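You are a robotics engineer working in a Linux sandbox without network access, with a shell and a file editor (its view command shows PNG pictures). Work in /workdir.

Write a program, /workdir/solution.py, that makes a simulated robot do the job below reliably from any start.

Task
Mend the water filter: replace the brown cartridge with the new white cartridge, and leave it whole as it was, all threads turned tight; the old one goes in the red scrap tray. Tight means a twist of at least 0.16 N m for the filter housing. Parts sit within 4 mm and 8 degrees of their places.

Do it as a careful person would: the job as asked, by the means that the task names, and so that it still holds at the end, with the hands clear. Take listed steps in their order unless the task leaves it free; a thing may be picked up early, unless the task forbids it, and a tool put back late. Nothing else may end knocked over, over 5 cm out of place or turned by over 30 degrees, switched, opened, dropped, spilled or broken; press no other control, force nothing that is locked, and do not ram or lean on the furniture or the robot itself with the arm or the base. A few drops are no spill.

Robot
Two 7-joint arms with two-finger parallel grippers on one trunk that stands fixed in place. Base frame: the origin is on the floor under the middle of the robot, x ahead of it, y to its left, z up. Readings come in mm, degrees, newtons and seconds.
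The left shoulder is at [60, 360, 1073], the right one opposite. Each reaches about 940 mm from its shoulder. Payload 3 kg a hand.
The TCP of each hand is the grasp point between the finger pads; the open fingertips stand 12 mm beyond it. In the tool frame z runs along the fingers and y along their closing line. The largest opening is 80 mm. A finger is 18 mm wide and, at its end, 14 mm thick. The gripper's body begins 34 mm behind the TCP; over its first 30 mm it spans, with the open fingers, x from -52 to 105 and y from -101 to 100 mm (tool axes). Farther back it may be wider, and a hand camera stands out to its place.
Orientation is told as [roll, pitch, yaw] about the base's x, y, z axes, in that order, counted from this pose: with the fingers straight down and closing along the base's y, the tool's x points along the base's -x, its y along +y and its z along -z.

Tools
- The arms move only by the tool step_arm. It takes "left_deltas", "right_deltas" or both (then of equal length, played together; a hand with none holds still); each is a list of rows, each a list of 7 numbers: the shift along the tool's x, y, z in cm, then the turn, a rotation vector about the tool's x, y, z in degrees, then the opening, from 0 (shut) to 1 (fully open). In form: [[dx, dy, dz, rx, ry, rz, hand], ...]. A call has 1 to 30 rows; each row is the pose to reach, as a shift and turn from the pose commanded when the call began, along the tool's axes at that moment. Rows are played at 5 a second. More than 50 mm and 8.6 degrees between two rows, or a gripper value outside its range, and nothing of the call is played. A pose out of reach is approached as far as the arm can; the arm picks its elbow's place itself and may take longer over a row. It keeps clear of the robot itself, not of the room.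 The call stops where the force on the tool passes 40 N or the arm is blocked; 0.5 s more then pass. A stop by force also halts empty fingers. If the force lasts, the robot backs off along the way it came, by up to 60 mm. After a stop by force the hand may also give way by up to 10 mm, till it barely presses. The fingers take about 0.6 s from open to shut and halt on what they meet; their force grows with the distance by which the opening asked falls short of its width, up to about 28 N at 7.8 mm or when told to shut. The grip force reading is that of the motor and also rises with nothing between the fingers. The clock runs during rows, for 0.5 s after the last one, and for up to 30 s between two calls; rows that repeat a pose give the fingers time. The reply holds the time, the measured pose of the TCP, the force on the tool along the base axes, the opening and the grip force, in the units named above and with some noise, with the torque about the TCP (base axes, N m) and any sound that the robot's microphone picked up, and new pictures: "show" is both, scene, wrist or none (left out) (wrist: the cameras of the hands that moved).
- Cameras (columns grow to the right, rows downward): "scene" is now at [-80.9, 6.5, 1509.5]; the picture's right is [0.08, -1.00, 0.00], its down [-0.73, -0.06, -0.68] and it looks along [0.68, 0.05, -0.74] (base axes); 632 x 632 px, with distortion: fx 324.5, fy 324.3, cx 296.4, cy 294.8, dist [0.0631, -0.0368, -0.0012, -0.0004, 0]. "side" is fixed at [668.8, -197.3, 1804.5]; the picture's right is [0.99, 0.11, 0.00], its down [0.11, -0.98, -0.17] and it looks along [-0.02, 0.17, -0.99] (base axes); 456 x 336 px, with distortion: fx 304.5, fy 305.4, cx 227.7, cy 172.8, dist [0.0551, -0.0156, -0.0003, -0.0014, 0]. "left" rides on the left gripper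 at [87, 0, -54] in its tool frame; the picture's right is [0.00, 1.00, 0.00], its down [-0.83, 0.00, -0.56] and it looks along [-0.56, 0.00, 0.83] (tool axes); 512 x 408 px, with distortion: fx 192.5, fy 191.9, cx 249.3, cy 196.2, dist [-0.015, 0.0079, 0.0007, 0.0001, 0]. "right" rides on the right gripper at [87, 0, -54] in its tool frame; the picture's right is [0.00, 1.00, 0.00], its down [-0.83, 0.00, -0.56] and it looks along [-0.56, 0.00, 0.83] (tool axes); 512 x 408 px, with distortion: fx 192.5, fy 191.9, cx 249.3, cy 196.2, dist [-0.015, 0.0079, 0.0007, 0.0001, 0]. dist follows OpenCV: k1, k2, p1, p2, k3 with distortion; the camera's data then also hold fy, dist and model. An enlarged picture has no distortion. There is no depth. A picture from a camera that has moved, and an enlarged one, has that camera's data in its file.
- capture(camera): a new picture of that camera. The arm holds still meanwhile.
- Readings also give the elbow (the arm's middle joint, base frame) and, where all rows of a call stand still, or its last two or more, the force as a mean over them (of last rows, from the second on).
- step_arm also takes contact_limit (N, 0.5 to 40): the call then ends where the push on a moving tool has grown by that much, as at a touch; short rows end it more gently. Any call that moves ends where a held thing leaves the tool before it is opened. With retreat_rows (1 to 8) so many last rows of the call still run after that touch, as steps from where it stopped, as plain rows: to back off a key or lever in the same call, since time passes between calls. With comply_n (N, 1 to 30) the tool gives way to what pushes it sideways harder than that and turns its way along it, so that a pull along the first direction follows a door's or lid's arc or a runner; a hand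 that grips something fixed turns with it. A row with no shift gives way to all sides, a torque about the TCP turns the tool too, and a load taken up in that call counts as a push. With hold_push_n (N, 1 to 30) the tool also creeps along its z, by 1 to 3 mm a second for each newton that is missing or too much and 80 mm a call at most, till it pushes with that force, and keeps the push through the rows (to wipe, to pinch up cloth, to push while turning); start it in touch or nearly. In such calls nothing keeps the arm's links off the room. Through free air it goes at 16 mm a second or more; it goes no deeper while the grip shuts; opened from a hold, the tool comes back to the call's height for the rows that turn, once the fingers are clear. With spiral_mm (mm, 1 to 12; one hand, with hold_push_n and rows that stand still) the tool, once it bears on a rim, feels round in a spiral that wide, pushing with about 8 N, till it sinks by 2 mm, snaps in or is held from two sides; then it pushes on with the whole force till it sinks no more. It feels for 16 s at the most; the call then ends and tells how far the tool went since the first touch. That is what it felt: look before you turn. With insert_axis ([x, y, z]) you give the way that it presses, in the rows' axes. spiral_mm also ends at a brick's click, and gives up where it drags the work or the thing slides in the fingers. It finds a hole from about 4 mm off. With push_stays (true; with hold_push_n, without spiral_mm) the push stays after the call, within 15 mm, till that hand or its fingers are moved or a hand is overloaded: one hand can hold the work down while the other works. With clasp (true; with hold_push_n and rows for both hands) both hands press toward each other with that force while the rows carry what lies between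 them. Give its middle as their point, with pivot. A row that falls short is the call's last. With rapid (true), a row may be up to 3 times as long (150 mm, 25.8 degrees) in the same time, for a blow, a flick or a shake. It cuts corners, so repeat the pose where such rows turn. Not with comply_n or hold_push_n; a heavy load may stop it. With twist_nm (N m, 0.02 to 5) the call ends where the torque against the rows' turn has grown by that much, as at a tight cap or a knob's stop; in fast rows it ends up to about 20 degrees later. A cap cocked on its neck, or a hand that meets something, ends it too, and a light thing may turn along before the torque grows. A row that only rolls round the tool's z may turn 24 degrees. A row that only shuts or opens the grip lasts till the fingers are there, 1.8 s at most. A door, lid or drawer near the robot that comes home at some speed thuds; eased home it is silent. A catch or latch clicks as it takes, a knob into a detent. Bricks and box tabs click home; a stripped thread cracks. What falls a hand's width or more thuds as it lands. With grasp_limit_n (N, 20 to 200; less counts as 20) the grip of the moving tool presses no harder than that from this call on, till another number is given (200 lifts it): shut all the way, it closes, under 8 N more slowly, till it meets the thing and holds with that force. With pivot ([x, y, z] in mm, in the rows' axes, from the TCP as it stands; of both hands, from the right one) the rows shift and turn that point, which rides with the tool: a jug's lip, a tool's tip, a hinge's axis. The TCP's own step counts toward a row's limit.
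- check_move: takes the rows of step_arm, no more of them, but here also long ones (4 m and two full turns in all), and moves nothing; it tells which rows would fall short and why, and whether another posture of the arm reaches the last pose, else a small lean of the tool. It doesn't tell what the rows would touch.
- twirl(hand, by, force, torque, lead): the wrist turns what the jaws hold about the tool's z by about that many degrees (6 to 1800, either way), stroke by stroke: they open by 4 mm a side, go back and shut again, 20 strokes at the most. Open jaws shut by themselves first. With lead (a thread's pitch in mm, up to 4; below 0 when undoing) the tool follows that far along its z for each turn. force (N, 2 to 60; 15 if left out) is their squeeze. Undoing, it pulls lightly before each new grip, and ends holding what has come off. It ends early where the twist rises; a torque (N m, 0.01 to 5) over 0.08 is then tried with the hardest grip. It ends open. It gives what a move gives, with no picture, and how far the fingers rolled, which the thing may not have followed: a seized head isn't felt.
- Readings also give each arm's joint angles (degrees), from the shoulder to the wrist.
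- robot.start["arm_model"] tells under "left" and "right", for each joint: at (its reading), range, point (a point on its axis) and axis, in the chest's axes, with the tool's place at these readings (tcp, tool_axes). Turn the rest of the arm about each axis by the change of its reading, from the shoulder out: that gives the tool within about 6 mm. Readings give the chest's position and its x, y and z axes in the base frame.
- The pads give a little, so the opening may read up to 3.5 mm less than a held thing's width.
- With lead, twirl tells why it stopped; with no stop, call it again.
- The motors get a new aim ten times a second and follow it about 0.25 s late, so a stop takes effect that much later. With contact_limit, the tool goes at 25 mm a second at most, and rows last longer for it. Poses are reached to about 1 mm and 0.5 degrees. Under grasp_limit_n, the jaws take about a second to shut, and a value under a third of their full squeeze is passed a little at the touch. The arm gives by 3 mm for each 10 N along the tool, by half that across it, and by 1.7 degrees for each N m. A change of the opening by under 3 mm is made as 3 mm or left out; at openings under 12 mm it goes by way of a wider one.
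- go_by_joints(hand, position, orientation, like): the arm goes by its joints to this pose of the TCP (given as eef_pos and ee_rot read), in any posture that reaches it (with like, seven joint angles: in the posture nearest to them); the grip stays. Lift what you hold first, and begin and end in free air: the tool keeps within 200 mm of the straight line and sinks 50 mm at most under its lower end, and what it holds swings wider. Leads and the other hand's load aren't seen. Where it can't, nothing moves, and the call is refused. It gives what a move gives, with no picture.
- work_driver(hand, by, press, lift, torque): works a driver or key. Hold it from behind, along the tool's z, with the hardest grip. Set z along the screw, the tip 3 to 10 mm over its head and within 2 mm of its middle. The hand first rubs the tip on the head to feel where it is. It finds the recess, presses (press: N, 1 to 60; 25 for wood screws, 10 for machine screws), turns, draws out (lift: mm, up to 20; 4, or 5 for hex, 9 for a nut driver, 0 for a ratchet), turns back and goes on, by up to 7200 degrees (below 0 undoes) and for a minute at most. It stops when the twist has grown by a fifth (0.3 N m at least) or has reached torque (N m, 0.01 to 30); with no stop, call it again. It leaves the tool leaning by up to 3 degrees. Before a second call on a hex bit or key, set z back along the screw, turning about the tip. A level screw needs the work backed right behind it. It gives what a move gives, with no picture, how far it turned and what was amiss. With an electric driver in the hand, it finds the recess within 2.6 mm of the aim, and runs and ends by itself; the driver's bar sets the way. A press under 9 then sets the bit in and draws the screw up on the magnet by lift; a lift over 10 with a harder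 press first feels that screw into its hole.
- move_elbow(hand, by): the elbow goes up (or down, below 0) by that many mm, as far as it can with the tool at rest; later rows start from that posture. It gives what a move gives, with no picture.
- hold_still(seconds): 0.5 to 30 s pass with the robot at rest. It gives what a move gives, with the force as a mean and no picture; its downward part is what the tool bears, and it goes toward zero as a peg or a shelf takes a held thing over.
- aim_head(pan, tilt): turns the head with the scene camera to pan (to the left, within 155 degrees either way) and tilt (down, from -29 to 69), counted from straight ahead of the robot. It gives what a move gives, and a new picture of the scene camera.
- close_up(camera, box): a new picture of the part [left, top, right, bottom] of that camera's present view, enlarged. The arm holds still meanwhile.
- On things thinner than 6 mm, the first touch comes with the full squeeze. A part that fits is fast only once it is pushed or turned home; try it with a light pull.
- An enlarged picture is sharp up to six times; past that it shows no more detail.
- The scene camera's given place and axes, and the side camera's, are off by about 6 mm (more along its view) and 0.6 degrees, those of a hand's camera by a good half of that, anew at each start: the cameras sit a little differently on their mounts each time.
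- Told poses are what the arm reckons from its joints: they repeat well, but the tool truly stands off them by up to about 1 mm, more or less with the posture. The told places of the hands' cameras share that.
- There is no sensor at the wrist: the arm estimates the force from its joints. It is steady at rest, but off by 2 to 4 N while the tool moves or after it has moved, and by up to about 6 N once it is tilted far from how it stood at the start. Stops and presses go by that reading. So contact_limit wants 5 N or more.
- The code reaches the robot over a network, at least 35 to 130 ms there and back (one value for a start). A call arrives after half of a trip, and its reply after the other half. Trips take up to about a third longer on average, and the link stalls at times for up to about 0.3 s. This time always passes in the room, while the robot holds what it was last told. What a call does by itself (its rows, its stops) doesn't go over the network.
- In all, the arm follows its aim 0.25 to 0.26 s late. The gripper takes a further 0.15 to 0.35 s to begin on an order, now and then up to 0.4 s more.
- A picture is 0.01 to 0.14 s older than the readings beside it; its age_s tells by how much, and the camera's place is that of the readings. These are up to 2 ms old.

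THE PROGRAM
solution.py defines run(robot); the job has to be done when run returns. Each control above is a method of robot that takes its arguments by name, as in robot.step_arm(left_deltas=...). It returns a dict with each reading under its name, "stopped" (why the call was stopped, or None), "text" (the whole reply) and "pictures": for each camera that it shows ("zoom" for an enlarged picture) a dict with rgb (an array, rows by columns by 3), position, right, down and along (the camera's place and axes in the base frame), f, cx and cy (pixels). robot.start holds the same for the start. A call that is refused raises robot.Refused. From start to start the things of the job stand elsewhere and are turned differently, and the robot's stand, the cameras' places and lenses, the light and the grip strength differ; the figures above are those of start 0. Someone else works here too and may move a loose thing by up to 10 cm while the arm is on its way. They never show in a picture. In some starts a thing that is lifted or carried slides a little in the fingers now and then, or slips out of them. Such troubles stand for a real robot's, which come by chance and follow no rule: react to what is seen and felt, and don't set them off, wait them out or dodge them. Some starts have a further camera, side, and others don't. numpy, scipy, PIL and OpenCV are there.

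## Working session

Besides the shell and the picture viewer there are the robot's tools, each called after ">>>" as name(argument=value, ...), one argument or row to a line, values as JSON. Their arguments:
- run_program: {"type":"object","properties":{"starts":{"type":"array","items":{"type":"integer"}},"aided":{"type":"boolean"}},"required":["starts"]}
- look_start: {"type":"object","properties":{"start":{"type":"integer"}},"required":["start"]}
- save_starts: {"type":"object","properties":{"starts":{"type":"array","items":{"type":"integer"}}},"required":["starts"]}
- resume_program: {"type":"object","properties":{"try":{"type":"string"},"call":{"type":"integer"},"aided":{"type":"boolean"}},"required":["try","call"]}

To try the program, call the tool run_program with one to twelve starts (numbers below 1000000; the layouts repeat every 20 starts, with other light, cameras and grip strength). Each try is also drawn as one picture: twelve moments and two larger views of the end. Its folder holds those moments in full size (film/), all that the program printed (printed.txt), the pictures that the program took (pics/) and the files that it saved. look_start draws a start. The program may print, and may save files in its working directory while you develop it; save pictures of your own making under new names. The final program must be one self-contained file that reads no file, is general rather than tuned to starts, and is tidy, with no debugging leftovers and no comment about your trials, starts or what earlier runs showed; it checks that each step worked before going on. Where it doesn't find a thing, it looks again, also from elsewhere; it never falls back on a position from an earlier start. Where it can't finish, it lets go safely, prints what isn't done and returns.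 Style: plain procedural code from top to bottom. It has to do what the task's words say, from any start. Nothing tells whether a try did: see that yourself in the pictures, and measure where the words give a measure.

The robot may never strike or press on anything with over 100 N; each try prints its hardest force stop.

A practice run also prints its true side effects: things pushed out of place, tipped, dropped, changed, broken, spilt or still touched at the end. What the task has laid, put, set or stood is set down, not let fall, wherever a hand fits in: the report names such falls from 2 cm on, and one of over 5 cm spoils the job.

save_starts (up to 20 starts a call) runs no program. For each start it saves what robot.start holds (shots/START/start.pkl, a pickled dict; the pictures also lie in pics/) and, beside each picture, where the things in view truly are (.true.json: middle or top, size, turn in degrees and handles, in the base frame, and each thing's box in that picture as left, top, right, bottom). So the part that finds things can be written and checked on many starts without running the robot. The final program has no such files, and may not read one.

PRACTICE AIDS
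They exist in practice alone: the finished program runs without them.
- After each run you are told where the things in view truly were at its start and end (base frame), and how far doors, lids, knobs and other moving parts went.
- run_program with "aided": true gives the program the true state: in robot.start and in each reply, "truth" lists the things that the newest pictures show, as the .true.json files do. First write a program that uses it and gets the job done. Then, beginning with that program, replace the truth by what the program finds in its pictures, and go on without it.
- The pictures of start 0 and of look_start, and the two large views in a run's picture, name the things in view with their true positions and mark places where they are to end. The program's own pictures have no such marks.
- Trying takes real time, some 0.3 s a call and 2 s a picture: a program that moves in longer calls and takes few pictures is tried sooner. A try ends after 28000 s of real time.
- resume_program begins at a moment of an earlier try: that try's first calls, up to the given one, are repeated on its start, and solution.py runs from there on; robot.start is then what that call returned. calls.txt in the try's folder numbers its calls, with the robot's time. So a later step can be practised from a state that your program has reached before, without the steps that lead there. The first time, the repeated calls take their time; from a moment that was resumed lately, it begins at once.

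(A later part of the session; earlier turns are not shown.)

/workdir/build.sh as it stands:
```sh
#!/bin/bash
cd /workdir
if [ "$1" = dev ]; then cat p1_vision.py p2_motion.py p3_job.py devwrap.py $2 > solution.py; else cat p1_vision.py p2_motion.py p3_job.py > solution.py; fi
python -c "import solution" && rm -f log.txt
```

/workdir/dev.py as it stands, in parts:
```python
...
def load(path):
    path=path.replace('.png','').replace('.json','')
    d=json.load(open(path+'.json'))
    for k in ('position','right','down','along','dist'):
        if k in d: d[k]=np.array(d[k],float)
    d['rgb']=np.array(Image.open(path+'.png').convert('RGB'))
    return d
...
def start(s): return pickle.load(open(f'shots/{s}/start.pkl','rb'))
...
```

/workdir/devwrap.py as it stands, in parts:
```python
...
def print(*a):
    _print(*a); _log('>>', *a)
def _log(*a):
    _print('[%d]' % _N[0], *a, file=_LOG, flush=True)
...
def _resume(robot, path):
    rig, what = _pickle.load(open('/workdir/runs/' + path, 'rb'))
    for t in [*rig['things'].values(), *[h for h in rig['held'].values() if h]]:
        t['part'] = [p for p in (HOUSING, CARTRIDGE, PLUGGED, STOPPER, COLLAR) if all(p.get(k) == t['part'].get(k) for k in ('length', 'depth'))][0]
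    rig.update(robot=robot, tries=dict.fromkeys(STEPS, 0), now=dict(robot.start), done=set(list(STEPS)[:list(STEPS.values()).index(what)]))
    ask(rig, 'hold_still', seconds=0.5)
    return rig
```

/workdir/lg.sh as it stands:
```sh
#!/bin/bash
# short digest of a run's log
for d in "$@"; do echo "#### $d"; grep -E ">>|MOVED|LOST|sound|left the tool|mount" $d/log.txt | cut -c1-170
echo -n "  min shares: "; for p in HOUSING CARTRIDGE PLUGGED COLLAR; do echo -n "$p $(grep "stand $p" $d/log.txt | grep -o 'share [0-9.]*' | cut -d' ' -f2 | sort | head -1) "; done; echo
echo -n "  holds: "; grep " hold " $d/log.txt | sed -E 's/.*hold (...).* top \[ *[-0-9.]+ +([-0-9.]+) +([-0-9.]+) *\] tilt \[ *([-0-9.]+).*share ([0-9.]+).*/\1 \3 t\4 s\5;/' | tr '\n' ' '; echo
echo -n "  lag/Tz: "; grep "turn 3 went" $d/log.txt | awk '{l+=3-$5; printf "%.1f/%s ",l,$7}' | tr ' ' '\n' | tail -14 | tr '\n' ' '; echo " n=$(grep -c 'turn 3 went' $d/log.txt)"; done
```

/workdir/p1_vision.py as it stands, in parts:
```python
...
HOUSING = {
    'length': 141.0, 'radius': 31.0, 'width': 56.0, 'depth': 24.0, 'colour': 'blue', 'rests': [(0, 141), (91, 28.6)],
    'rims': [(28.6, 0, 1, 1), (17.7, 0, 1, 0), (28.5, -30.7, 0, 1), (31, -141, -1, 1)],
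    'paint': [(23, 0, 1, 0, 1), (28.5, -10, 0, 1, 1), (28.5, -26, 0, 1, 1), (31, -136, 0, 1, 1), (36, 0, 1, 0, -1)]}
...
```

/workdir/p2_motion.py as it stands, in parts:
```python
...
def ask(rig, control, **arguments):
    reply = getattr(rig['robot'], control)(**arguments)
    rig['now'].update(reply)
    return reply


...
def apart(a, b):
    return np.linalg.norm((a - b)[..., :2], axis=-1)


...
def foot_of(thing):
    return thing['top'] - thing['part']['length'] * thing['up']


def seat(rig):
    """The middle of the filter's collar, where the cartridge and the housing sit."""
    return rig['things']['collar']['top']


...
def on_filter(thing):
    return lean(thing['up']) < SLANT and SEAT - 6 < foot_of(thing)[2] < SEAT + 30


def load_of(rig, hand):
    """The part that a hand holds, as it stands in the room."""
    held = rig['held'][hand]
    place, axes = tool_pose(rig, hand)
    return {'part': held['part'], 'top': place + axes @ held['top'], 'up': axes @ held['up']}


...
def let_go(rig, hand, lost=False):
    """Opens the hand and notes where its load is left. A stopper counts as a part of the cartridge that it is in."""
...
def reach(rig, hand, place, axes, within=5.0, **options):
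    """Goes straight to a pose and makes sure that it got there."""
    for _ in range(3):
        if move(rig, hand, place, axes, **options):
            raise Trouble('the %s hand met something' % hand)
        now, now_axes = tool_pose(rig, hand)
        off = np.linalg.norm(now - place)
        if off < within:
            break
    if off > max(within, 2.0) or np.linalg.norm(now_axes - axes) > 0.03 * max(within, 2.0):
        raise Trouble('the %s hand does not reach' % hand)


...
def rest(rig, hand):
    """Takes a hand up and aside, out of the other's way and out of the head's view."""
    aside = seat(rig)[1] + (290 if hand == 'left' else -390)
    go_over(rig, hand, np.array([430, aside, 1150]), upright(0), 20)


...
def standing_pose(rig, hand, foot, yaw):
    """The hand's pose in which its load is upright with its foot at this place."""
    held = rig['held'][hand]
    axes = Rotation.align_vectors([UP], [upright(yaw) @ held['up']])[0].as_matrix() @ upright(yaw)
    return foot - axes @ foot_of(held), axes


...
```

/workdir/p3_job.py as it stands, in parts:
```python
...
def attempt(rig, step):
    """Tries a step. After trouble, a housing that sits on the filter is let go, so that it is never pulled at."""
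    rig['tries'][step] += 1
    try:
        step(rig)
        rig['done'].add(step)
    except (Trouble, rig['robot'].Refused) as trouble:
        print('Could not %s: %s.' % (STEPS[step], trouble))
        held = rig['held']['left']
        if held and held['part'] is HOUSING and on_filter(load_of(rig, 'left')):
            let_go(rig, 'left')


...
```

>>> run_program(
  starts=[0,2,3,4,5,7,8,10,11,12,16,17],
  aided=true,
)

```text
start 0: the program ran to its end; ended at 405 s after 291 calls; force stops 0; side effects: none; picture: runs/023_start0/film.png
truly, at the start (base frame, mm): water filter base middle [635.0, -18.0, 815.0], turned -76.0 degrees; white cartridge middle [686.0, 276.0, 811.0], turned -65.0 degrees; cartridge stopper middle [616.0, 23.0, 899.0], turned -76.0 degrees; filter housing middle [616.0, 23.0, 852.0], turned -76.0 degrees; brown cartridge middle [616.0, 23.0, 838.0], turned -76.0 degrees; filter scrap top [674.0, -308.0, 754.0], turned -71.0 degrees; teal tray middle [686.0, 276.0, 756.0], turned -65.0 degrees; red scrap tray middle [674.0, -308.0, 767.0], turned -71.0 degrees
truly, at the end (base frame, mm): water filter base middle [636.0, -17.0, 815.0], turned -76.0 degrees; white cartridge middle [616.0, 23.0, 838.0], turned -79.0 degrees; cartridge stopper middle [616.0, 24.0, 899.0], turned -60.0 degrees; filter housing middle [616.0, 24.0, 852.0], turned -170.0 degrees; brown cartridge middle [673.0, -310.0, 811.0], turned -46.0 degrees; filter scrap top [675.0, -308.0, 754.0], turned -71.0 degrees
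Could not take the housing off: INJECTED drop of housing1.
The housing is tight, at a twist of about 0.53 N m.
The filter is mended.

start 2: the program ran to its end; ended at 331 s after 227 calls; force stops 0; side effects: filter housing on the floor; picture: runs/023_start2/film.png
truly, at the start (base frame, mm): water filter base middle [676.0, -76.0, 815.0], turned -156.0 degrees; white cartridge middle [696.0, 169.0, 811.0], turned -78.0 degrees; cartridge stopper middle [713.0, -50.0, 899.0], turned -156.0 degrees; filter housing middle [713.0, -50.0, 852.0], turned -156.0 degrees; brown cartridge middle [713.0, -50.0, 838.0], turned -156.0 degrees; filter scrap top [671.0, -323.0, 754.0], turned -66.0 degrees; teal tray middle [696.0, 169.0, 756.0], turned -78.0 degrees; red scrap tray middle [671.0, -323.0, 767.0], turned -66.0 degrees
truly, at the end (base frame, mm): water filter base middle [676.0, -76.0, 815.0], turned -156.0 degrees; white cartridge middle [713.0, -50.0, 838.0], turned -61.0 degrees; cartridge stopper middle [713.0, -50.0, 899.0], turned -155.0 degrees; filter housing middle [286.0, -42.0, 55.0], turned -145.0 degrees; brown cartridge middle [669.0, -323.0, 811.0], turned -156.0 degrees; filter scrap top [672.0, -323.0, 754.0], turned -66.0 degrees
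Could not put the housing back: the left hand does not reach.
Could not put the housing back: the housing is not to be found.
Could not put the housing back: the housing is not to be found.
Could not put the housing back: the housing is not to be found.
Could not put the housing back: the housing is not to be found.
Not done: put the housing back; screw the housing tight.

start 3: the program ran to its end; ended at 409 s after 303 calls; force stops 0; side effects: none; picture: runs/023_start3/film.png
truly, at the start (base frame, mm): water filter base middle [735.0, 8.0, 815.0], turned -93.0 degrees; white cartridge middle [714.0, 278.0, 811.0], turned -103.0 degrees; cartridge stopper middle [729.0, 52.0, 899.0], turned -93.0 degrees; filter housing middle [729.0, 52.0, 852.0], turned -93.0 degrees; brown cartridge middle [729.0, 52.0, 838.0], turned -93.0 degrees; filter scrap top [708.0, -236.0, 754.0], turned -71.0 degrees; teal tray middle [714.0, 278.0, 756.0], turned -103.0 degrees
truly, at the end (base frame, mm): water filter base middle [735.0, 8.0, 815.0], turned -95.0 degrees; white cartridge middle [731.0, 53.0, 838.0], turned -75.0 degrees; cartridge stopper middle [731.0, 53.0, 899.0], turned -125.0 degrees; filter housing middle [730.0, 53.0, 852.0], turned 21.0 degrees; brown cartridge middle [706.0, -237.0, 811.0], turned -122.0 degrees; filter scrap top [708.0, -236.0, 754.0], turned -71.0 degrees
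Could not take the housing off: INJECTED drop of housing1.
Could not put the old cartridge in the red tray: the right hand does not reach.
The housing is tight, at a twist of about 0.76 N m.
The filter is mended.

start 4: the program ran to its end; ended at 376 s after 281 calls; force stops 0; side effects: none; picture: runs/023_start4/film.png
truly, at the start (base frame, mm): water filter base middle [545.0, -48.0, 815.0], turned -76.0 degrees; white cartridge middle [578.0, 259.0, 811.0], turned -63.0 degrees; cartridge stopper middle [526.0, -7.0, 899.0], turned -76.0 degrees; filter housing middle [526.0, -7.0, 852.0], turned -76.0 degrees; brown cartridge middle [526.0, -7.0, 838.0], turned -76.0 degrees; filter scrap top [561.0, -287.0, 754.0], turned -82.0 degrees; red scrap tray middle [561.0, -287.0, 767.0], turned -82.0 degrees; water filter leaflet middle [812.0, -187.0, 883.0], turned -86.0 degrees; teal tray middle [578.0, 259.0, 756.0], turned -63.0 degrees
truly, at the end (base frame, mm): water filter base middle [545.0, -47.0, 815.0], turned -77.0 degrees; white cartridge middle [527.0, -6.0, 838.0], turned -63.0 degrees; cartridge stopper middle [527.0, -5.0, 899.0], turned -60.0 degrees; filter housing middle [527.0, -6.0, 852.0], turned 140.0 degrees; brown cartridge middle [559.0, -288.0, 811.0], turned -61.0 degrees; filter scrap top [561.0, -287.0, 754.0], turned -82.0 degrees; teal tray middle [578.0, 259.0, 756.0], turned -63.0 degrees; red scrap tray middle [561.0, -287.0, 767.0], turned -82.0 degrees
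Could not put the housing back: INJECTED drop of housing.
The housing is tight, at a twist of about 0.62 N m.
The filter is mended.

start 5: the program ran to its end; ended at 383 s after 282 calls; force stops 0; side effects: none; picture: runs/023_start5/film.png
truly, at the start (base frame, mm): water filter base middle [669.0, 41.0, 815.0], turned -107.0 degrees; white cartridge middle [683.0, 320.0, 811.0], turned -104.0 degrees; cartridge stopper middle [674.0, 86.0, 899.0], turned -107.0 degrees; filter housing middle [674.0, 86.0, 852.0], turned -107.0 degrees; brown cartridge middle [674.0, 86.0, 838.0], turned -107.0 degrees; filter scrap top [680.0, -213.0, 754.0], turned -99.0 degrees; teal tray middle [683.0, 320.0, 756.0], turned -104.0 degrees; red scrap tray middle [680.0, -213.0, 767.0], turned -99.0 degrees
truly, at the end (base frame, mm): water filter base middle [668.0, 42.0, 815.0], turned -110.0 degrees; white cartridge middle [675.0, 87.0, 838.0], turned -92.0 degrees; cartridge stopper middle [675.0, 87.0, 899.0], turned -124.0 degrees; filter housing middle [674.0, 86.0, 852.0], turned -14.0 degrees; brown cartridge middle [678.0, -212.0, 811.0], turned -121.0 degrees; filter scrap top [680.0, -213.0, 754.0], turned -99.0 degrees
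Could not put the old cartridge in the red tray: INJECTED drop of old cartridge.
The housing is tight, at a twist of about 0.86 N m.
The filter is mended.

start 7: the program ran to its end; ended at 386 s after 282 calls; force stops 0; side effects: none; picture: runs/023_start7/film.png
truly, at the start (base frame, mm): water filter base middle [633.0, 103.0, 815.0], turned -74.0 degrees; white cartridge middle [635.0, 354.0, 811.0], turned -74.0 degrees; cartridge stopper middle [612.0, 144.0, 899.0], turned -74.0 degrees; filter housing middle [612.0, 144.0, 852.0], turned -74.0 degrees; brown cartridge middle [612.0, 144.0, 838.0], turned -74.0 degrees; filter scrap top [610.0, -193.0, 754.0], turned -76.0 degrees; water filter leaflet middle [897.0, -104.0, 883.0], turned -81.0 degrees; teal tray middle [635.0, 354.0, 756.0], turned -74.0 degrees; red scrap tray middle [610.0, -193.0, 767.0], turned -76.0 degrees
truly, at the end (base frame, mm): water filter base middle [633.0, 104.0, 815.0], turned -76.0 degrees; white cartridge middle [614.0, 145.0, 838.0], turned -91.0 degrees; cartridge stopper middle [614.0, 145.0, 899.0], turned -65.0 degrees; filter housing middle [613.0, 145.0, 852.0], turned 22.0 degrees; brown cartridge middle [608.0, -193.0, 811.0], turned -60.0 degrees; filter scrap top [610.0, -193.0, 754.0], turned -76.0 degrees; red scrap tray middle [610.0, -193.0, 767.0], turned -76.0 degrees
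Could not put the old cartridge in the red tray: INJECTED drop of old cartridge.
The housing is tight, at a twist of about 0.78 N m.
The filter is mended.

start 8: the program ran to its end; ended at 354 s after 275 calls; force stops 0; side effects: none; picture: runs/023_start8/film.png
truly, at the start (base frame, mm): water filter base middle [609.0, 3.0, 815.0], turned -119.0 degrees; white cartridge middle [650.0, 301.0, 811.0], turned -104.0 degrees; cartridge stopper middle [623.0, 46.0, 899.0], turned -119.0 degrees; filter housing middle [623.0, 46.0, 852.0], turned -119.0 degrees; brown cartridge middle [623.0, 46.0, 838.0], turned -119.0 degrees; filter scrap top [591.0, -228.0, 754.0], turned -85.0 degrees; red scrap tray middle [591.0, -228.0, 767.0], turned -85.0 degrees; water filter leaflet middle [904.0, -143.0, 883.0], turned -85.0 degrees; teal tray middle [650.0, 301.0, 756.0], turned -104.0 degrees
truly, at the end (base frame, mm): water filter base middle [607.0, 4.0, 815.0], turned -122.0 degrees; white cartridge middle [623.0, 46.0, 838.0], turned -93.0 degrees; cartridge stopper middle [623.0, 46.0, 899.0], turned -122.0 degrees; filter housing middle [623.0, 46.0, 852.0], turned -27.0 degrees; brown cartridge middle [590.0, -230.0, 811.0], turned -120.0 degrees; filter scrap top [592.0, -228.0, 754.0], turned -85.0 degrees; red scrap tray middle [592.0, -228.0, 767.0], turned -85.0 degrees
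Could not move the stopper to the new cartridge: INJECTED drop of stopper.
The housing is tight, at a twist of about 0.88 N m.
The filter is mended.

start 10: the program ran to its end; ended at 361 s after 268 calls; force stops 0; side effects: none; picture: runs/023_start10/film.png
truly, at the start (base frame, mm): water filter base middle [450.0, -56.0, 815.0], turned -73.0 degrees; white cartridge middle [507.0, 262.0, 811.0], turned -98.0 degrees; cartridge stopper middle [428.0, -16.0, 899.0], turned -73.0 degrees; filter housing middle [428.0, -16.0, 852.0], turned -73.0 degrees; brown cartridge middle [428.0, -16.0, 838.0], turned -73.0 degrees; filter scrap top [462.0, -304.0, 754.0], turned -90.0 degrees; water filter leaflet middle [701.0, -232.0, 883.0], turned -88.0 degrees; red scrap tray middle [462.0, -304.0, 767.0], turned -90.0 degrees; teal tray middle [507.0, 262.0, 756.0], turned -98.0 degrees
truly, at the end (base frame, mm): water filter base middle [450.0, -55.0, 815.0], turned -73.0 degrees; white cartridge middle [429.0, -15.0, 838.0], turned -97.0 degrees; cartridge stopper middle [429.0, -15.0, 899.0], turned -57.0 degrees; filter housing middle [429.0, -15.0, 852.0], turned 23.0 degrees; brown cartridge middle [461.0, -302.0, 811.0], turned -42.0 degrees; filter scrap top [463.0, -303.0, 754.0], turned -90.0 degrees; red scrap tray middle [463.0, -303.0, 767.0], turned -90.0 degrees; teal tray middle [507.0, 262.0, 756.0], turned -98.0 degrees; water filter leaflet middle [701.0, -232.0, 883.0], turned -88.0 degrees
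Could not move the stopper to the new cartridge: INJECTED drop of stopper.
The housing is tight, at a twist of about 0.58 N m.
The filter is mended.

start 11: the program ran to its end; ended at 175 s after 126 calls; force stops 0; side effects: none; picture: runs/023_start11/film.png
truly, at the start (base frame, mm): water filter base middle [704.0, -34.0, 815.0], turned -113.0 degrees; white cartridge middle [713.0, 206.0, 811.0], turned -90.0 degrees; cartridge stopper middle [714.0, 10.0, 899.0], turned -113.0 degrees; filter housing middle [714.0, 10.0, 852.0], turned -113.0 degrees; brown cartridge middle [714.0, 10.0, 838.0], turned -113.0 degrees; filter scrap top [702.0, -302.0, 754.0], turned -79.0 degrees; red scrap tray middle [702.0, -302.0, 767.0], turned -79.0 degrees; teal tray middle [713.0, 206.0, 756.0], turned -90.0 degrees
truly, at the end (base frame, mm): water filter base middle [704.0, -34.0, 815.0], turned -113.0 degrees; white cartridge middle [713.0, 206.0, 811.0], turned -90.0 degrees; cartridge stopper middle [-37.0, -170.0, 60.0], turned 80.0 degrees; filter housing middle [690.0, 356.0, 820.0], turned -17.0 degrees; brown cartridge middle [714.0, 10.0, 838.0], turned -113.0 degrees; filter scrap top [702.0, -302.0, 754.0], turned -79.0 degrees
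Could not move the stopper to the new cartridge: INJECTED drop of stopper.
Could not move the stopper to the new cartridge: the stopper is not in the new cartridge.
Could not move the stopper to the new cartridge: the stopper is not in the new cartridge.
Could not move the stopper to the new cartridge: the stopper is not in the new cartridge.
Could not move the stopper to the new cartridge: the stopper is not in the new cartridge.
Not done: move the stopper to the new cartridge; put the old cartridge in the red tray; set the new cartridge on the filter; put the housing back; screw the housing tight.

start 12: the program ran to its end; ended at 239 s after 163 calls; force stops 0; side effects: filter spent on the floor; filter spent was dropped, not set down; picture: runs/023_start12/film.png
truly, at the start (base frame, mm): water filter base middle [564.0, 12.0, 815.0], turned -100.0 degrees; white cartridge middle [618.0, 296.0, 811.0], turned -122.0 degrees; cartridge stopper middle [563.0, 57.0, 899.0], turned -100.0 degrees; filter housing middle [563.0, 57.0, 852.0], turned -100.0 degrees; brown cartridge middle [563.0, 57.0, 838.0], turned -100.0 degrees; filter scrap top [563.0, -234.0, 754.0], turned -74.0 degrees; water filter leaflet middle [788.0, -171.0, 883.0], turned -86.0 degrees; teal tray middle [618.0, 296.0, 756.0], turned -122.0 degrees; red scrap tray middle [563.0, -234.0, 767.0], turned -74.0 degrees
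truly, at the end (base frame, mm): water filter base middle [564.0, 12.0, 815.0], turned -100.0 degrees; white cartridge middle [619.0, 296.0, 811.0], turned -122.0 degrees; cartridge stopper middle [619.0, 296.0, 872.0], turned -114.0 degrees; filter housing middle [489.0, 195.0, 820.0], turned -1.0 degrees; brown cartridge middle [468.0, 441.0, 21.0], turned 55.0 degrees; filter scrap top [563.0, -234.0, 754.0], turned -74.0 degrees; teal tray middle [618.0, 296.0, 756.0], turned -122.0 degrees
Could not put the old cartridge in the red tray: INJECTED drop of old cartridge.
Could not put the old cartridge in the red tray: the right hand does not reach.
Could not put the old cartridge in the red tray: the right hand does not reach.
Could not put the old cartridge in the red tray: the right hand does not reach.
Could not put the old cartridge in the red tray: the right hand does not reach.
Could not take the hands clear: the right hand does not reach.
Not done: put the old cartridge in the red tray; set the new cartridge on the filter; put the housing back; screw the housing tight; take the hands clear.

start 16: the program ran to its end; ended at 468 s after 313 calls; force stops 0; side effects: none; picture: runs/023_start16/film.png
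truly, at the start (base frame, mm): water filter base middle [605.0, 17.0, 815.0], turned -127.0 degrees; white cartridge middle [637.0, 328.0, 811.0], turned -78.0 degrees; cartridge stopper middle [625.0, 57.0, 899.0], turned -127.0 degrees; filter housing middle [625.0, 57.0, 852.0], turned -127.0 degrees; brown cartridge middle [625.0, 57.0, 838.0], turned -127.0 degrees; filter scrap top [626.0, -230.0, 754.0], turned -73.0 degrees; red scrap tray middle [626.0, -230.0, 767.0], turned -73.0 degrees; water filter leaflet middle [905.0, -144.0, 883.0], turned -93.0 degrees; teal tray middle [637.0, 328.0, 756.0], turned -78.0 degrees
truly, at the end (base frame, mm): water filter base middle [605.0, 17.0, 815.0], turned -128.0 degrees; white cartridge middle [625.0, 58.0, 838.0], turned -79.0 degrees; cartridge stopper middle [625.0, 57.0, 899.0], turned -128.0 degrees; filter housing middle [625.0, 57.0, 852.0], turned -33.0 degrees; brown cartridge middle [621.0, -231.0, 811.0], turned 180.0 degrees; filter scrap top [623.0, -232.0, 754.0], turned -71.0 degrees; teal tray middle [637.0, 328.0, 756.0], turned -78.0 degrees; red scrap tray middle [623.0, -232.0, 767.0], turned -71.0 degrees
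Could not put the old cartridge in the red tray: INJECTED drop of old cartridge.
The housing is tight, at a twist of about 0.53 N m.
The filter is mended.

start 17: the program ran to its end; ended at 375 s after 275 calls; force stops 0; side effects: none; picture: runs/023_start17/film.png
truly, at the start (base frame, mm): water filter base middle [724.0, 2.0, 815.0], turned -107.0 degrees; white cartridge middle [720.0, 287.0, 811.0], turned -127.0 degrees; cartridge stopper middle [729.0, 47.0, 899.0], turned -107.0 degrees; filter housing middle [729.0, 47.0, 852.0], turned -107.0 degrees; brown cartridge middle [729.0, 47.0, 838.0], turned -107.0 degrees; filter scrap top [690.0, -279.0, 754.0], turned -107.0 degrees; teal tray middle [720.0, 287.0, 756.0], turned -127.0 degrees; red scrap tray middle [690.0, -279.0, 767.0], turned -107.0 degrees
truly, at the end (base frame, mm): water filter base middle [723.0, 3.0, 815.0], turned -110.0 degrees; white cartridge middle [731.0, 48.0, 838.0], turned -100.0 degrees; cartridge stopper middle [731.0, 48.0, 899.0], turned -124.0 degrees; filter housing middle [730.0, 48.0, 852.0], turned 110.0 degrees; brown cartridge middle [692.0, -278.0, 811.0], turned -121.0 degrees; filter scrap top [691.0, -279.0, 754.0], turned -107.0 degrees
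Could not put the housing back: INJECTED drop of housing.
The housing is tight, at a twist of about 0.79 N m.
The filter is mended.
```

```bash
cd /workdir; sed -n '/== set the new/,/not to be found/p' runs/023_start2/log.txt | grep -vE "stand|free" | cut -c1-175; echo ....; grep -B12 -A5 "does not reach" runs/023_start3/log.txt | cut -c1-175; echo ....; grep -A22 "INJECTED" runs/023_start12/log.txt | cut -c1-175
```

```text
[142] == set the new cartridge on the filter 203.7 wall 287
[144]   measure True PLUGGED [694.4 170.1 870.6] lean 0 err [-1.6  1.1]
[150]   grip new cartridge 217.4 40.9 [694.7, 170.0, 858.8] [0.1, 1.7, 0.0]
[152]   hold PLUGGED top [  0.4   0.2 -10. ] tilt [ 0.6 -0.2] share 0.66 midz 889.3 true [([696.0, 168.0, 889.0], 0)]
[152] >> SHIFT collar [-47.4  68.5   0. ]
[154]   measure False COLLAR [666.   18.2 781. ] lean 0 err [-0.   0.2]
[156]   base [706.  -49.8 781. ] -153 -156.0
[158]   measure True COLLAR [712.3 -49.1 781. ] lean 0 err [5.3 1.9]
[160]   measure True COLLAR [712.6 -49.3 781. ] lean 0 err [-0.4  0.7]
[162]   measure True COLLAR [712.7 -49.1 781. ] lean 0 err [-1.3  0.9]
[163]   hold PLUGGED top [-1.2  0.2 -8.1] tilt [-0.2 -0.3] share 0.75 midz 889.9 true [([714.0, -50.0, 891.0], 1)]
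[168]   stop 238.2 stopped in row 10 (left hand): the force on the tool changed by as much as was a
[168]   let go new cartridge 238.2 foot [713.8 -48.2 779. ] [1.4, 0.3, -0.7] 
[172]   measure True PLUGGED [712.  -48.6 897.3] lean 0 err [-1.   0.4]
[172]   elbow 305.2 347.2 [29. 50.  5. 62. -4. 68. 34.]
[172] == put the housing back 241.6 wall 355
[175]   measure True HOUSING [579.   32.1 890.2] lean 0 err [-0.   1.1]
[183]   grip housing 256.0 55.7 [579.8, 32.4, 866.2] [2.1, 1.4, -3.1]
[185]   hold HOUSING top [  0.6   0.6 -24.1] tilt [-0.5 -0.2] share 0.77 midz 880.5 true [([579.0, 32.0, 881.0], 0)]
[185] >> SHIFT collar [ 36.4 -83.    0. ]
[185] >> Could not put the housing back: the left hand does not reach.
[185]   let go housing 257.6 foot [578.1  33.1 810. ] [3.3, 0.7, -3.5] 
[186]   elbow 271.1 347.1 [ 26.  21.   6. 112.  -3.  46.  34.]
[186] == put the housing back 259.4 wall 372
[189]   measure False HOUSING [579.2  33.3 951. ] lean 0 err [-134.4   83.2]
[191]   anyhow HOUSING [648.1 -96.3 809.6] [ 1.  -0.2 -0. ] 0.12
[193]   anyhow HOUSING [719.2 -46.7 893. ] [0. 0. 1.] 0.22
[196]   anyhow HOUSING [ 733.7 -346.7  809.6] [-1.  0. -0.] 0.21
[198]   anyhow HOUSING [694.4 -25.6 809.6] [ 0.5  0.9 -0. ] 0.15
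[198] >> Could not put the housing back: the housing is not to be found.
....
[128]   stand PLUGGED [728.1  53.6 901.4] d [0.6 2.  4.3] share 0.45 score 0.24 err [-0.9  0.6]
[128]     free PLUGGED [728.5  53.6 900.8] lean 1 share 0.48
[128]   measure True CARTRIDGE [728.1  53.6 901.3] lean 0 err [-0.9  0.6]
[134]   mount [-1.4 -2.3  5.1  0.1 -0.   0. ] [729.1  52.1 896.1] 0.19 err [ 0.1 -0.9]
[136]   stand CARTRIDGE [729.   52.1 896.1] d [-0.   0.1 -0. ] share 0.82 score 0.58 err [ 0.  -0.9]
[136]   stand PLUGGED [729.   52.1 896.1] d [-0.1  0.  -0. ] share 0.46 score 0.19 err [-0.  -0.9]
[136]     free PLUGGED [729.4  52.6 895.3] lean 5 share 0.37
[136]   measure True CARTRIDGE [729.   52.1 896.1] lean 0 err [ 0.  -0.9]
[143]   grip old cartridge 203.9 41.0 [728.4, 52.6, 868.0] [1.7, -1.3, 1.5]
[145]   hold CARTRIDGE top [ -0.1  -0.5 -28.5] tilt [ 0.4 -0.4] share 0.74 midz 958.0 true [([728.0, 53.0, 959.0], 0)]
[150]   red [ 705.7 -237.6  754. ] [708.0, -236.0, 767.0]
[151]   hold CARTRIDGE top [ -0.5  -0.7 -27.2] tilt [-0.3 -0.4] share 0.76 midz 868.5 true [([703.0, -236.0, 869.0], 0)]
[154] >> Could not put the old cartridge in the red tray: the right hand does not reach.
[154]   elbow 358.1 367.8 [  0. -34.   2. 140.   1.  74.   1.]
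[154] == put the old cartridge in the red tray 217.7 wall 301
[157]   hold CARTRIDGE top [ -0.5  -0.5 -27. ] tilt [-0.4 -0.4] share 0.82 midz 957.9 true [([706.0, -239.0, 959.0], 0)]
[160]   red [ 705.7 -237.3  754. ] [708.0, -236.0, 767.0]
[161]   hold CARTRIDGE top [ -0.2  -0.8 -27.2] tilt [ 0.3 -0.4] share 0.79 midz 871.2 true [([706.0, -237.0, 872.0], 0)]
....
[134] >> Could not put the old cartridge in the red tray: INJECTED drop of old cartridge.
[134]   elbow 367.1 377.9 [  3. -34.  -1. 140.  -0.  74.   2.]
[134] == put the old cartridge in the red tray 187.2 wall 272
[138]   MOVED 190.3 brown cartridge [488. 469.  21.] [468. 441.  21.] tilt 90 yaw 55.0
[138]   anyhow CARTRIDGE [488.2 146.3 867. ] [0. 0. 1.] 0.24
[140]   anyhow CARTRIDGE [519.4 184.3 772.5] [ 1.  -0.2  0. ] 0.29
[144]     free CARTRIDGE [419.3 198.  764.7] lean 90 share 0.43
[144]     free PLUGGED [419.2 198.3 771. ] lean 89 share 0.44
[144]   measure False CARTRIDGE [407.  208.3 772.5] lean 90 err [-25.8   1.3]
[147] >> Could not put the old cartridge in the red tray: the right hand does not reach.
[147]   elbow 366.9 258.0 [  3. -34.  -1. 140.  -0.  75.   2.]
[147] == put the old cartridge in the red tray 226.1 wall 306
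[151] >> Could not put the old cartridge in the red tray: the right hand does not reach.
[151]   elbow 347.9 163.8 [ -3. -34.   4. 140.   2.  74.  -0.]
[151] == put the old cartridge in the red tray 229.5 wall 309
[155] >> Could not put the old cartridge in the red tray: the right hand does not reach.
[155]   elbow 347.9 163.8 [ -3. -34.   4. 140.   2.  74.  -0.]
[155] == put the old cartridge in the red tray 232.7 wall 312
[159] >> Could not put the old cartridge in the red tray: the right hand does not reach.
[159]   elbow 347.9 163.8 [ -3. -34.   4. 140.   2.  74.  -0.]
[159] == take the hands clear 235.8 wall 315
[163] >> Could not take the hands clear: the right hand does not reach.
[163]   elbow 347.0 164.3 [ -3. -35.   4. 140.   3.  74.   0.]
```

```bash
cd /workdir && cat > x_el.py <<'EOF'

def run(robot):
    rig = _resume(robot, '023_start12/rig_147.pkl')
    def say(w): _log(w, rig['now']['right_elbow'], rig['now']['right_joint angles'], rig['now']['right_eef_pos'], rig['now']['right_ee_rot'], rig['now']['time'])
    say('start')
    _log([ (j['range']) for j in robot.start.get('arm_model', {}).get('right', {}).get('joints', [])])
    try: rest(rig, 'right')
    except Trouble as t: _log(t, rig['now']['text'][:700])
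    say('rest')
    r = ask(rig, 'go_by_joints', hand='right', position=[430, -333, 1150], orientation=[0, 0, 0], like=[0, -30, 0, 138, 0, 72, 0]); say('joints'); _log(r['text'][:300])
EOF
./build.sh dev x_el.py; python - <<'EOF'
import pickle
d=pickle.load(open('shots/0/start.pkl','rb')); m=d['arm_model']['right']; print(type(m), m.keys() if hasattr(m,'keys') else ''); print(str(m)[:900])
EOF
```

```text
<class 'dict'> dict_keys(['at', 'range', 'point', 'axis', 'slides', 'tcp', 'tool_axes'])
{'at': [11.74, -21.26, 6.36, 132.91, 2.53, 68.16, 16.77], 'range': [[-164.0, 164.0], [-99.0, 99.0], [-164.0, 164.0], [6.0, 174.0], [-164.0, 164.0], [-33.0, 179.0], [-209.0, 119.0]], 'point': [[60.0, -360.0, 0.0], [60.0, -360.0, 0.0], [-52.2, -383.3, 294.5], [20.8, -358.8, 324.2], [390.5, -243.8, 258.5], [390.5, -243.8, 258.5], [474.9, -218.3, 151.6]], 'axis': [[0.0, 0.0, 1.0], [-0.2035, 0.9791, 0.0], [-0.355, -0.0738, 0.9319], [-0.3033, 0.9521, -0.0402], [0.8894, 0.2677, -0.3705], [-0.2879, 0.9577, 0.0008], [0.0013, 0.0012, -1.0]], 'slides': [False, False, False, False, False, False, False], 'tcp': [475.0, -218.2, 51.6], 'tool_axes': [[-1.0, 0.0006, -0.0013], [0.0006, 1.0, 0.0012], [0.0013, 0.0012, -1.0]]}
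```

>>> resume_program(
  try="023_start12",
  call=147,
  aided=true,
)

```text
start 12: the program ran to its end; ended at 232 s after 5 calls; force stops 0; side effects: filter spent on the floor; filter spent was dropped, not set down; picture: runs/024_start12/film.png
truly, at the start (base frame, mm): water filter base middle [564.0, 12.0, 815.0], turned -100.0 degrees; white cartridge middle [618.0, 296.0, 811.0], turned -122.0 degrees; cartridge stopper middle [563.0, 57.0, 899.0], turned -100.0 degrees; filter housing middle [563.0, 57.0, 852.0], turned -100.0 degrees; brown cartridge middle [563.0, 57.0, 838.0], turned -100.0 degrees; filter scrap top [563.0, -234.0, 754.0], turned -74.0 degrees; water filter leaflet middle [788.0, -171.0, 883.0], turned -86.0 degrees; teal tray middle [618.0, 296.0, 756.0], turned -122.0 degrees; red scrap tray middle [563.0, -234.0, 767.0], turned -74.0 degrees
truly, at the end (base frame, mm): water filter base middle [564.0, 12.0, 815.0], turned -100.0 degrees; white cartridge middle [619.0, 296.0, 811.0], turned -122.0 degrees; cartridge stopper middle [619.0, 296.0, 872.0], turned -114.0 degrees; filter housing middle [489.0, 195.0, 820.0], turned -1.0 degrees; brown cartridge middle [468.0, 441.0, 21.0], turned 55.0 degrees; filter scrap top [563.0, -234.0, 754.0], turned -74.0 degrees; red scrap tray middle [563.0, -234.0, 767.0], turned -74.0 degrees; teal tray middle [618.0, 296.0, 756.0], turned -122.0 degrees
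```

```bash
cd /workdir && cut -c1-260 runs/024_start12/log.txt | head -40
```

```text
[1] start [126.9, -162.9, 1325.0] [75.9, 25.2, -11.8, 90.6, -16.3, 71.5, -40.3] [380.8, 213.8, 1030.4] [-10.2, 18.7, 109.7] 227.1
[1] []
[4] the right hand does not reach time: 229.5
left_eef_pos: [430.4, 346.5, 1150.3]
left_ee_rot: [0.0, 0.4, 0.0]
left_contact_force: [0.2, 0.5, -2.3]
left_torque: [-0.26, 0.02, -0.01]
left_finger_gap: 44.8
left_grip_force: 0.1
left_joint angles: [3.0, -33.9, -0.7, 139.5, -0.4, 74.8, 2.5]
left_elbow: [-48.0, 367.0, 1381.1]
right_eef_pos: [380.8, 213.8, 1030.4]
right_ee_rot: [-10.2, 18.7, 109.7]
right_contact_force: [-0.1, -1.1, -1.7]
right_torque: [0.02, -0.1, -0.08]
right_finger_gap: 80.1
right_grip_force: 0.1
right_joint angles: [75.9, 25.2, -11.8, 90.6, -16.3, 71.5, -40.3]
right_elbow: [126.9, -162.9, 1325.0]
right hand out of reach, approached as far as the arm can: row 1 (row 1: the arm would meet the other arm; short by 
[4] rest [126.9, -162.9, 1325.0] [75.9, 25.2, -11.8, 90.6, -16.3, 71.5, -40.3] [380.8, 213.8, 1030.4] [-10.2, 18.7, 109.7] 229.5
[5] joints [-49.0, -359.9, 1381.1] [1.5, -34.1, 2.1, 139.7, 1.4, 74.5, 2.7] [429.5, -333.0, 1150.0] [0.2, 0.1, 0.1] 232.4
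[5] time: 232.4
left_eef_pos: [430.2, 346.4, 1150.3]
left_ee_rot: [0.0, 0.4, 0.0]
left_contact_force: [0.2, -0.5, -1.1]
left_torque: [-0.05, 0.08, 0.01]
left_finger_gap: 44.8
left_grip_force: 0.0
left_joint angles: [3.0, -33.9, -0.7, 139.5, -0.4, 74.9, 2.5]
left_elbow: [-48.0, 367.0, 1381.1]
right_eef_p
```

```bash
cd /workdir && cat > x_el.py <<'EOF'

def run(robot):
    rig = _resume(robot, '023_start3/rig_154.pkl')
    _log(robot.start['text'])
    _log(standing_pose(rig, 'right', np.array([705.7, -237.6, 798]), 0))
EOF
./build.sh dev x_el.py; sed -n 148,156p runs/023_start3/calls.txt
```

```text
148 211.1 s close_up
149 214.5 s step_arm
150 214.6 s capture
151 214.9 s close_up
152 216.0 s step_arm
153 216.8 s step_arm
154 217.7 s step_arm
155 218.5 s step_arm
156 220.5 s step_arm
```

>>> resume_program(
  try="023_start3",
  call=154,
  aided=true,
)

```text
start 3: the program ran to its end; ended at 219 s after 1 calls; force stops 0; side effects: filter spent is still touched; picture: runs/025_start3/film.png
truly, at the start (base frame, mm): water filter base middle [735.0, 8.0, 815.0], turned -93.0 degrees; white cartridge middle [714.0, 278.0, 811.0], turned -103.0 degrees; cartridge stopper middle [729.0, 52.0, 899.0], turned -93.0 degrees; filter housing middle [729.0, 52.0, 852.0], turned -93.0 degrees; brown cartridge middle [729.0, 52.0, 838.0], turned -93.0 degrees; filter scrap top [708.0, -236.0, 754.0], turned -71.0 degrees; teal tray middle [714.0, 278.0, 756.0], turned -103.0 degrees
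truly, at the end (base frame, mm): water filter base middle [735.0, 8.0, 815.0], turned -93.0 degrees; white cartridge middle [714.0, 278.0, 811.0], turned -103.0 degrees; cartridge stopper middle [714.0, 277.0, 872.0], turned -153.0 degrees; filter housing middle [622.0, 151.0, 820.0], turned 24.0 degrees; brown cartridge middle [706.0, -238.0, 855.0], turned -122.0 degrees; filter scrap top [708.0, -236.0, 754.0], turned -71.0 degrees; red scrap tray middle [708.0, -236.0, 767.0], turned -71.0 degrees; water filter leaflet middle [959.0, -188.0, 883.0], turned -83.0 degrees
```

```bash
cd /workdir && cut -c1-260 runs/025_start3/log.txt | grep -v "^left"
```

```text
[1] time: 217.7
right_eef_pos: [705.3, -238.2, 883.9]
right_ee_rot: [-0.6, 0.7, 0.3]
right_contact_force: [0.5, -0.8, 0.9]
right_torque: [0.1, 0.14, -0.03]
right_finger_gap: 41.0
right_grip_force: 39.3
right_joint angles: [4.1, 32.1, 7.4, 101.8, -6.0, 47.3, 14.2]
right_elbow: [296.0, -332.0, 1297.0]
right joints allow a turn about the tool's z of: [140.0, -250.0]
chest position: [0.1, 0.3, 1073.1]
chest axes: [[1.0, 0.0, -0.0001], [0.0, 1.0, 0.0], [0.0001, 0.0, 1.0]]
head pan, tilt: [-0.1, 45.0]
[1] (array([ 705.4, -237.1,  885.8]), array([[-1., -0., -0.],
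       [ 0.,  1., -0.],
       [ 0., -0., -1.]]))
```

```bash
cd /workdir && python - <<'EOF'
p2=open('p2_motion.py').read(); p3=open('p3_job.py').read()
def rep(s,a,b):
    assert s.count(a)==1,(s.count(a),a); return s.replace(a,b)
p2=rep(p2,"if off > max(within, 2.0) or np.linalg.norm(now_axes - axes) > 0.03 * max(within, 2.0):","if off > within + 4 or np.linalg.norm(now_axes - axes) > 0.02 * (within + 4):")
p3=rep(p3,"""        if held and held['part'] is HOUSING and on_filter(load_of(rig, 'left')):
            let_go(rig, 'left')
""","""        if held and held['part'] is HOUSING:
            housing = load_of(rig, 'left')
            if on_filter(housing) and apart(foot_of(housing), seat(rig)) < 12:
                let_go(rig, 'left')
""")
open('p2_motion.py','w').write(p2); open('p3_job.py','w').write(p3)
EOF
grep -h "let go" runs/020_start*/log.txt runs/023_start{0,3,4,5,7,8,10,16,17}/log.txt | grep -v LOST | awk '{print $4}' | sort | uniq -c; for d in runs/023_start{0,3,4,5,7,8,10,16,17}; do echo "## $d"; grep -E "LOST state" $d/log.txt | cut -c1-260; grep -c "stop " $d/log.txt; done; ./lg.sh runs/023_start{0,3,4,5,7,8,10,16,17} | grep lag | cut -c60-220
```

```text
     23 housing
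     21 new
     22 old
     21 stopper
## runs/023_start0
[76]   LOST state [('white car', [686.0, 276.0, 811.0], 0), ('cartridge', [616.0, 23.0, 899.0], 0), ('filter ho', [616.0, 23.0, 861.0], 0), ('brown car', [616.0, 23.0, 838.0], 0)]
6
## runs/023_start3
[77]   LOST state [('white car', [714.0, 278.0, 811.0], 0), ('cartridge', [729.0, 53.0, 899.0], 0), ('filter ho', [729.0, 52.0, 861.0], 0), ('brown car', [729.0, 53.0, 838.0], 0)]
6
## runs/023_start4
[175]   LOST state [('white car', [526.0, -7.0, 838.0], 0), ('cartridge', [526.0, -6.0, 899.0], 0), ('filter ho', [746.0, 171.0, 820.0], 0), ('brown car', [559.0, -288.0, 811.0], 0)]
5
## runs/023_start5
[126]   LOST state [('white car', [683.0, 320.0, 811.0], 0), ('cartridge', [684.0, 320.0, 872.0], 0), ('filter ho', [578.0, 195.0, 820.0], 0), ('brown car', [674.0, 86.0, 838.0], 0)]
5
## runs/023_start7
[128]   LOST state [('white car', [635.0, 354.0, 811.0], 0), ('cartridge', [636.0, 355.0, 872.0], 0), ('filter ho', [549.0, 497.0, 820.0], 0), ('brown car', [611.0, 145.0, 839.0], 0)]
5
## runs/023_start8
[93]   LOST state [('white car', [650.0, 301.0, 811.0], 0), ('cartridge', [623.0, 47.0, 899.0], 0), ('filter ho', [535.0, 172.0, 820.0], 0), ('brown car', [623.0, 46.0, 838.0], 0)]
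5
## runs/023_start10
[90]   LOST state [('white car', [507.0, 262.0, 811.0], 0), ('cartridge', [429.0, -15.0, 899.0], 0), ('filter ho', [677.0, 160.0, 820.0], 0), ('brown car', [429.0, -16.0, 838.0], 0)]
5
## runs/023_start16
[130]   LOST state [('white car', [637.0, 328.0, 811.0], 0), ('cartridge', [637.0, 328.0, 872.0], 0), ('filter ho', [782.0, 211.0, 820.0], 0), ('brown car', [688.0, -102.0, 771.0], 90)]
6
## runs/023_start17
[172]   LOST state [('white car', [729.0, 48.0, 838.0], 0), ('cartridge', [729.0, 48.0, 899.0], 0), ('filter ho', [585.0, 202.0, 820.0], 0), ('brown car', [692.0, -278.0, 811.0], 0)]
5
/0.26 0.3/0.42 0.7/0.43 0.6/0.44 0.8/0.34 0.7/0.44 0.9/0.42 0.6/0.36 1.7/0.91  n=25
4/0.13 0.3/0.17 0.4/0.25 0.4/0.38 0.6/0.38 0.5/0.36 0.8/0.36 0.9/0.37 2.2/1.12  n=26
.3/-0.01 0.7/-0.06 0.4/0.03 0.8/0.11 0.6/0.11 0.7/0.22 0.7/0.28 0.7/0.24 1.8/0.74  n=26
.2/0.13 0.6/0.01 0.4/0.09 0.8/0.07 0.5/0.26 0.5/0.19 0.6/0.25 1.7/0.80 1.7/0.82  n=27
.5/0.16 0.8/0.16 0.7/0.06 0.5/0.22 0.9/0.21 1.0/0.07 1.0/0.27 1.4/0.45 2.0/1.02  n=26
 0.5/0.10 0.3/0.02 0.3/0.02 0.4/0.09 0.3/0.16 0.5/0.15 0.5/0.16 1.9/0.80 1.6/0.71  n=27
0.06 0.3/0.07 0.4/0.10 0.3/0.20 0.3/0.21 0.4/0.24 0.7/0.22 0.6/0.18 1.8/0.86  n=25
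.1/0.08 0.5/0.14 0.3/0.25 0.4/0.50 0.3/0.26 0.7/0.24 0.5/0.23 0.8/0.36 1.3/0.67  n=28
 0.0/-0.12 0.3/0.00 0.5/0.02 0.7/0.12 0.4/0.18 0.6/0.24 0.5/0.23 1.2/0.57 1.8/0.82  n=27
```

```bash
cd /workdir && for s in 0 3 16; do echo "## $s"; grep -B2 -A1 "stop " runs/023_start$s/log.txt | cut -c1-150 | grep -E "stop|turn|let go|grip"; done; awk 'length>120' p1_vision.py p2_motion.py p3_job.py | wc -l
```

```text
## 0
[88]   grip housing 126.3 55.4 [615.6, 23.0, 907.7] [0.3, -0.7, 1.3]
[89]   stop 127.8 stopped in row 4 (left hand): the force on the tool changed by as much as was as
[89]   let go housing 127.8 foot [615.7  23.4 790.3] [0.9, -1.4, 0.8] 
[107]   stop 153.8 stopped in row 8 (left hand): the force on the tool changed by as much as was as
[130]   stop 182.4 stopped in row 7 (left hand): the force on the tool changed by as much as was as
[130]   let go stopper 182.4 foot [684.6 275.3 857.5] [0.1, -0.4, 1.3] 
[163]   stop 229.9 stopped in row 9 (right hand): the force on the tool changed by as much as was a
[163]   let go old cartridge 229.9 foot [ 675.5 -309.4  752.7] [-3.7, 1.4, 1.2] 
[186]   stop 262.3 stopped in row 7 (left hand): the force on the tool changed by as much as was as
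[186]   let go new cartridge 262.3 foot [615.4  23.4 781. ] [-0.2, -0.6, 2.0] 
[211]   stop 299.9 stopped in row 8 (left hand): the force on the tool changed by as much as was as
[211]   let go housing 299.9 foot [615.5  22.7 789.4] [-0.1, -0.2, 0.8] 
## 3
[98]   stop 140.4 stopped in row 8 (left hand): the force on the tool changed by as much as was as
[98]   let go housing 140.4 foot [622.5 151.5 748.8] [0.0, 0.8, 0.4] 
[121]   stop 168.0 stopped in row 8 (left hand): the force on the tool changed by as much as was as
[121]   let go stopper 168.0 foot [713.7 278.5 856.7] [1.1, 1.3, 2.2] 
[166]   stop 230.7 stopped in row 9 (right hand): the force on the tool changed by as much as was a
[166]   let go old cartridge 230.7 foot [ 706.  -237.2  753.1] [2.4, 0.1, 1.8] 
[189]   stop 262.0 stopped in row 8 (left hand): the force on the tool changed by as much as was as
[195]   stop 268.8 stopped in row 8 (left hand): the force on the tool changed by as much as was as
[195]   let go new cartridge 268.8 foot [729.1  52.6 780.7] [-1.2, 0.5, 2.3] 
[220]   stop 303.2 stopped in row 8 (left hand): the force on the tool changed by as much as was as
[220]   let go housing 303.2 foot [729.1  52.9 789.1] [-0.4, 0.5, 1.5] 
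## 16
[78]   stop 118.0 stopped in row 9 (left hand): the force on the tool changed by as much as was as
[102]   stop 147.0 stopped in row 6 (left hand): the force on the tool changed by as much as was as
[102]   let go stopper 147.0 foot [636.6 328.7 858. ] [0.1, -0.5, 2.7] 
[149]   grip old cartridge 237.8 41.8 [713.1, -132.7, 773.7] [0.3, -1.3, 3.2]
[156]   stop 254.8 stopped in row 6 (right hand): the force on the tool changed by as much as was a
[156]   let go old cartridge 254.8 foot [ 688.9 -101.4  750.6] [-0.6, 2.8, 0.2] 
[176]   stop 287.7 stopped in row 8 (right hand): the force on the tool changed by as much as was a
[176]   let go old cartridge 287.7 foot [ 621.8 -231.4  753.1] [-0.6, -0.1, 0.3] 
[201]   stop 320.6 stopped in row 7 (left hand): the force on the tool changed by as much as was as
[201]   let go new cartridge 320.6 foot [625.   57.8 781.4] [-2.6, -0.9, 3.2] 
[225]   stop 355.9 stopped in row 8 (left hand): the force on the tool changed by as much as was as
[225]   let go housing 355.9 foot [625.2  57.9 789.8] [-2.2, 1.1, 0.7] 
11
```

```bash
cd /workdir; awk 'length>120 {print FILENAME":"FNR": "$0}' p1_vision.py p2_motion.py p3_job.py; python -m pyflakes --version 2>&1 | head -1; ./build.sh; python - <<'EOF'
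import ast,re
s=open('/workdir/solution.py').read(); t=ast.parse(s)
names=[n.name for n in t.body if isinstance(n,(ast.FunctionDef,ast.ClassDef))]+[x.id for n in t.body if isinstance(n,ast.Assign) for x in n.targets]
print([n for n in names if len(re.findall(r'\b'+n+r'\b',s))<2])
print([n.name for n in t.body if isinstance(n,ast.FunctionDef) and not ast.get_docstring(n)])
EOF
```

```text
p1_vision.py:128:     return field[..., 0] * (normal[..., 0] ** 2 - normal[..., 1] ** 2) + field[..., 1] * 2 * normal[..., 0] * normal[..., 1]
p1_vision.py:145:             hit, miss = ((colour * seen * w).sum((1, 2)) / np.maximum((seen * w).sum((1, 2)), 1) for w in (wanted, ~wanted))
p1_vision.py:202:     """An upright part within reach (sideways) and rise (up or down) of a guess: its top, its axis and the fit's share."""
p1_vision.py:227:     """A hand camera's mount error, from its pictures of one upright part: the error, the part's top, the misfit in mm."""
p1_vision.py:322:     """A part between the pads, which may have slid down or swung about their line: its top, axis and the fit's share."""
p1_vision.py:330:             best = (pose_scores(view, part, tops, swings @ near_up, step) - 0.002 * np.linalg.norm(tries, axis=1)).argmax()
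p2_motion.py:85:     if held and (reply[hand + '_finger_gap'] < held['part']['width'] - 7 or 'left the tool' in (reply['stopped'] or '')):
p2_motion.py:181:     """The hand's pose round a part: along its axis or, if it lies, slanting from its top with the camera toward its foot."""
p2_motion.py:281:     """Goes over a part until it is seen right under the hand, or under the foot of its load. Gives the hand's turn, or None."""
p2_motion.py:299:     """Finds and measures a part: where it was, else from high over that place, else with the head. Gives the hand's turn."""
p2_motion.py:327:     """Finds how a hand's camera sits on its mount, by looking from three sides at a part whose top is at this height."""
python3.13: No module named pyflakes
['run']
['unit', 'turned', 'lean', 'pixels', 'grid', 'span', 'ask', 'tool_pose', 'upright', 'heading', 'at_height', 'apart', 'standing', 'foot_of', 'on_filter', 'set_opening', 'look', 'look_wide', 'run']
```

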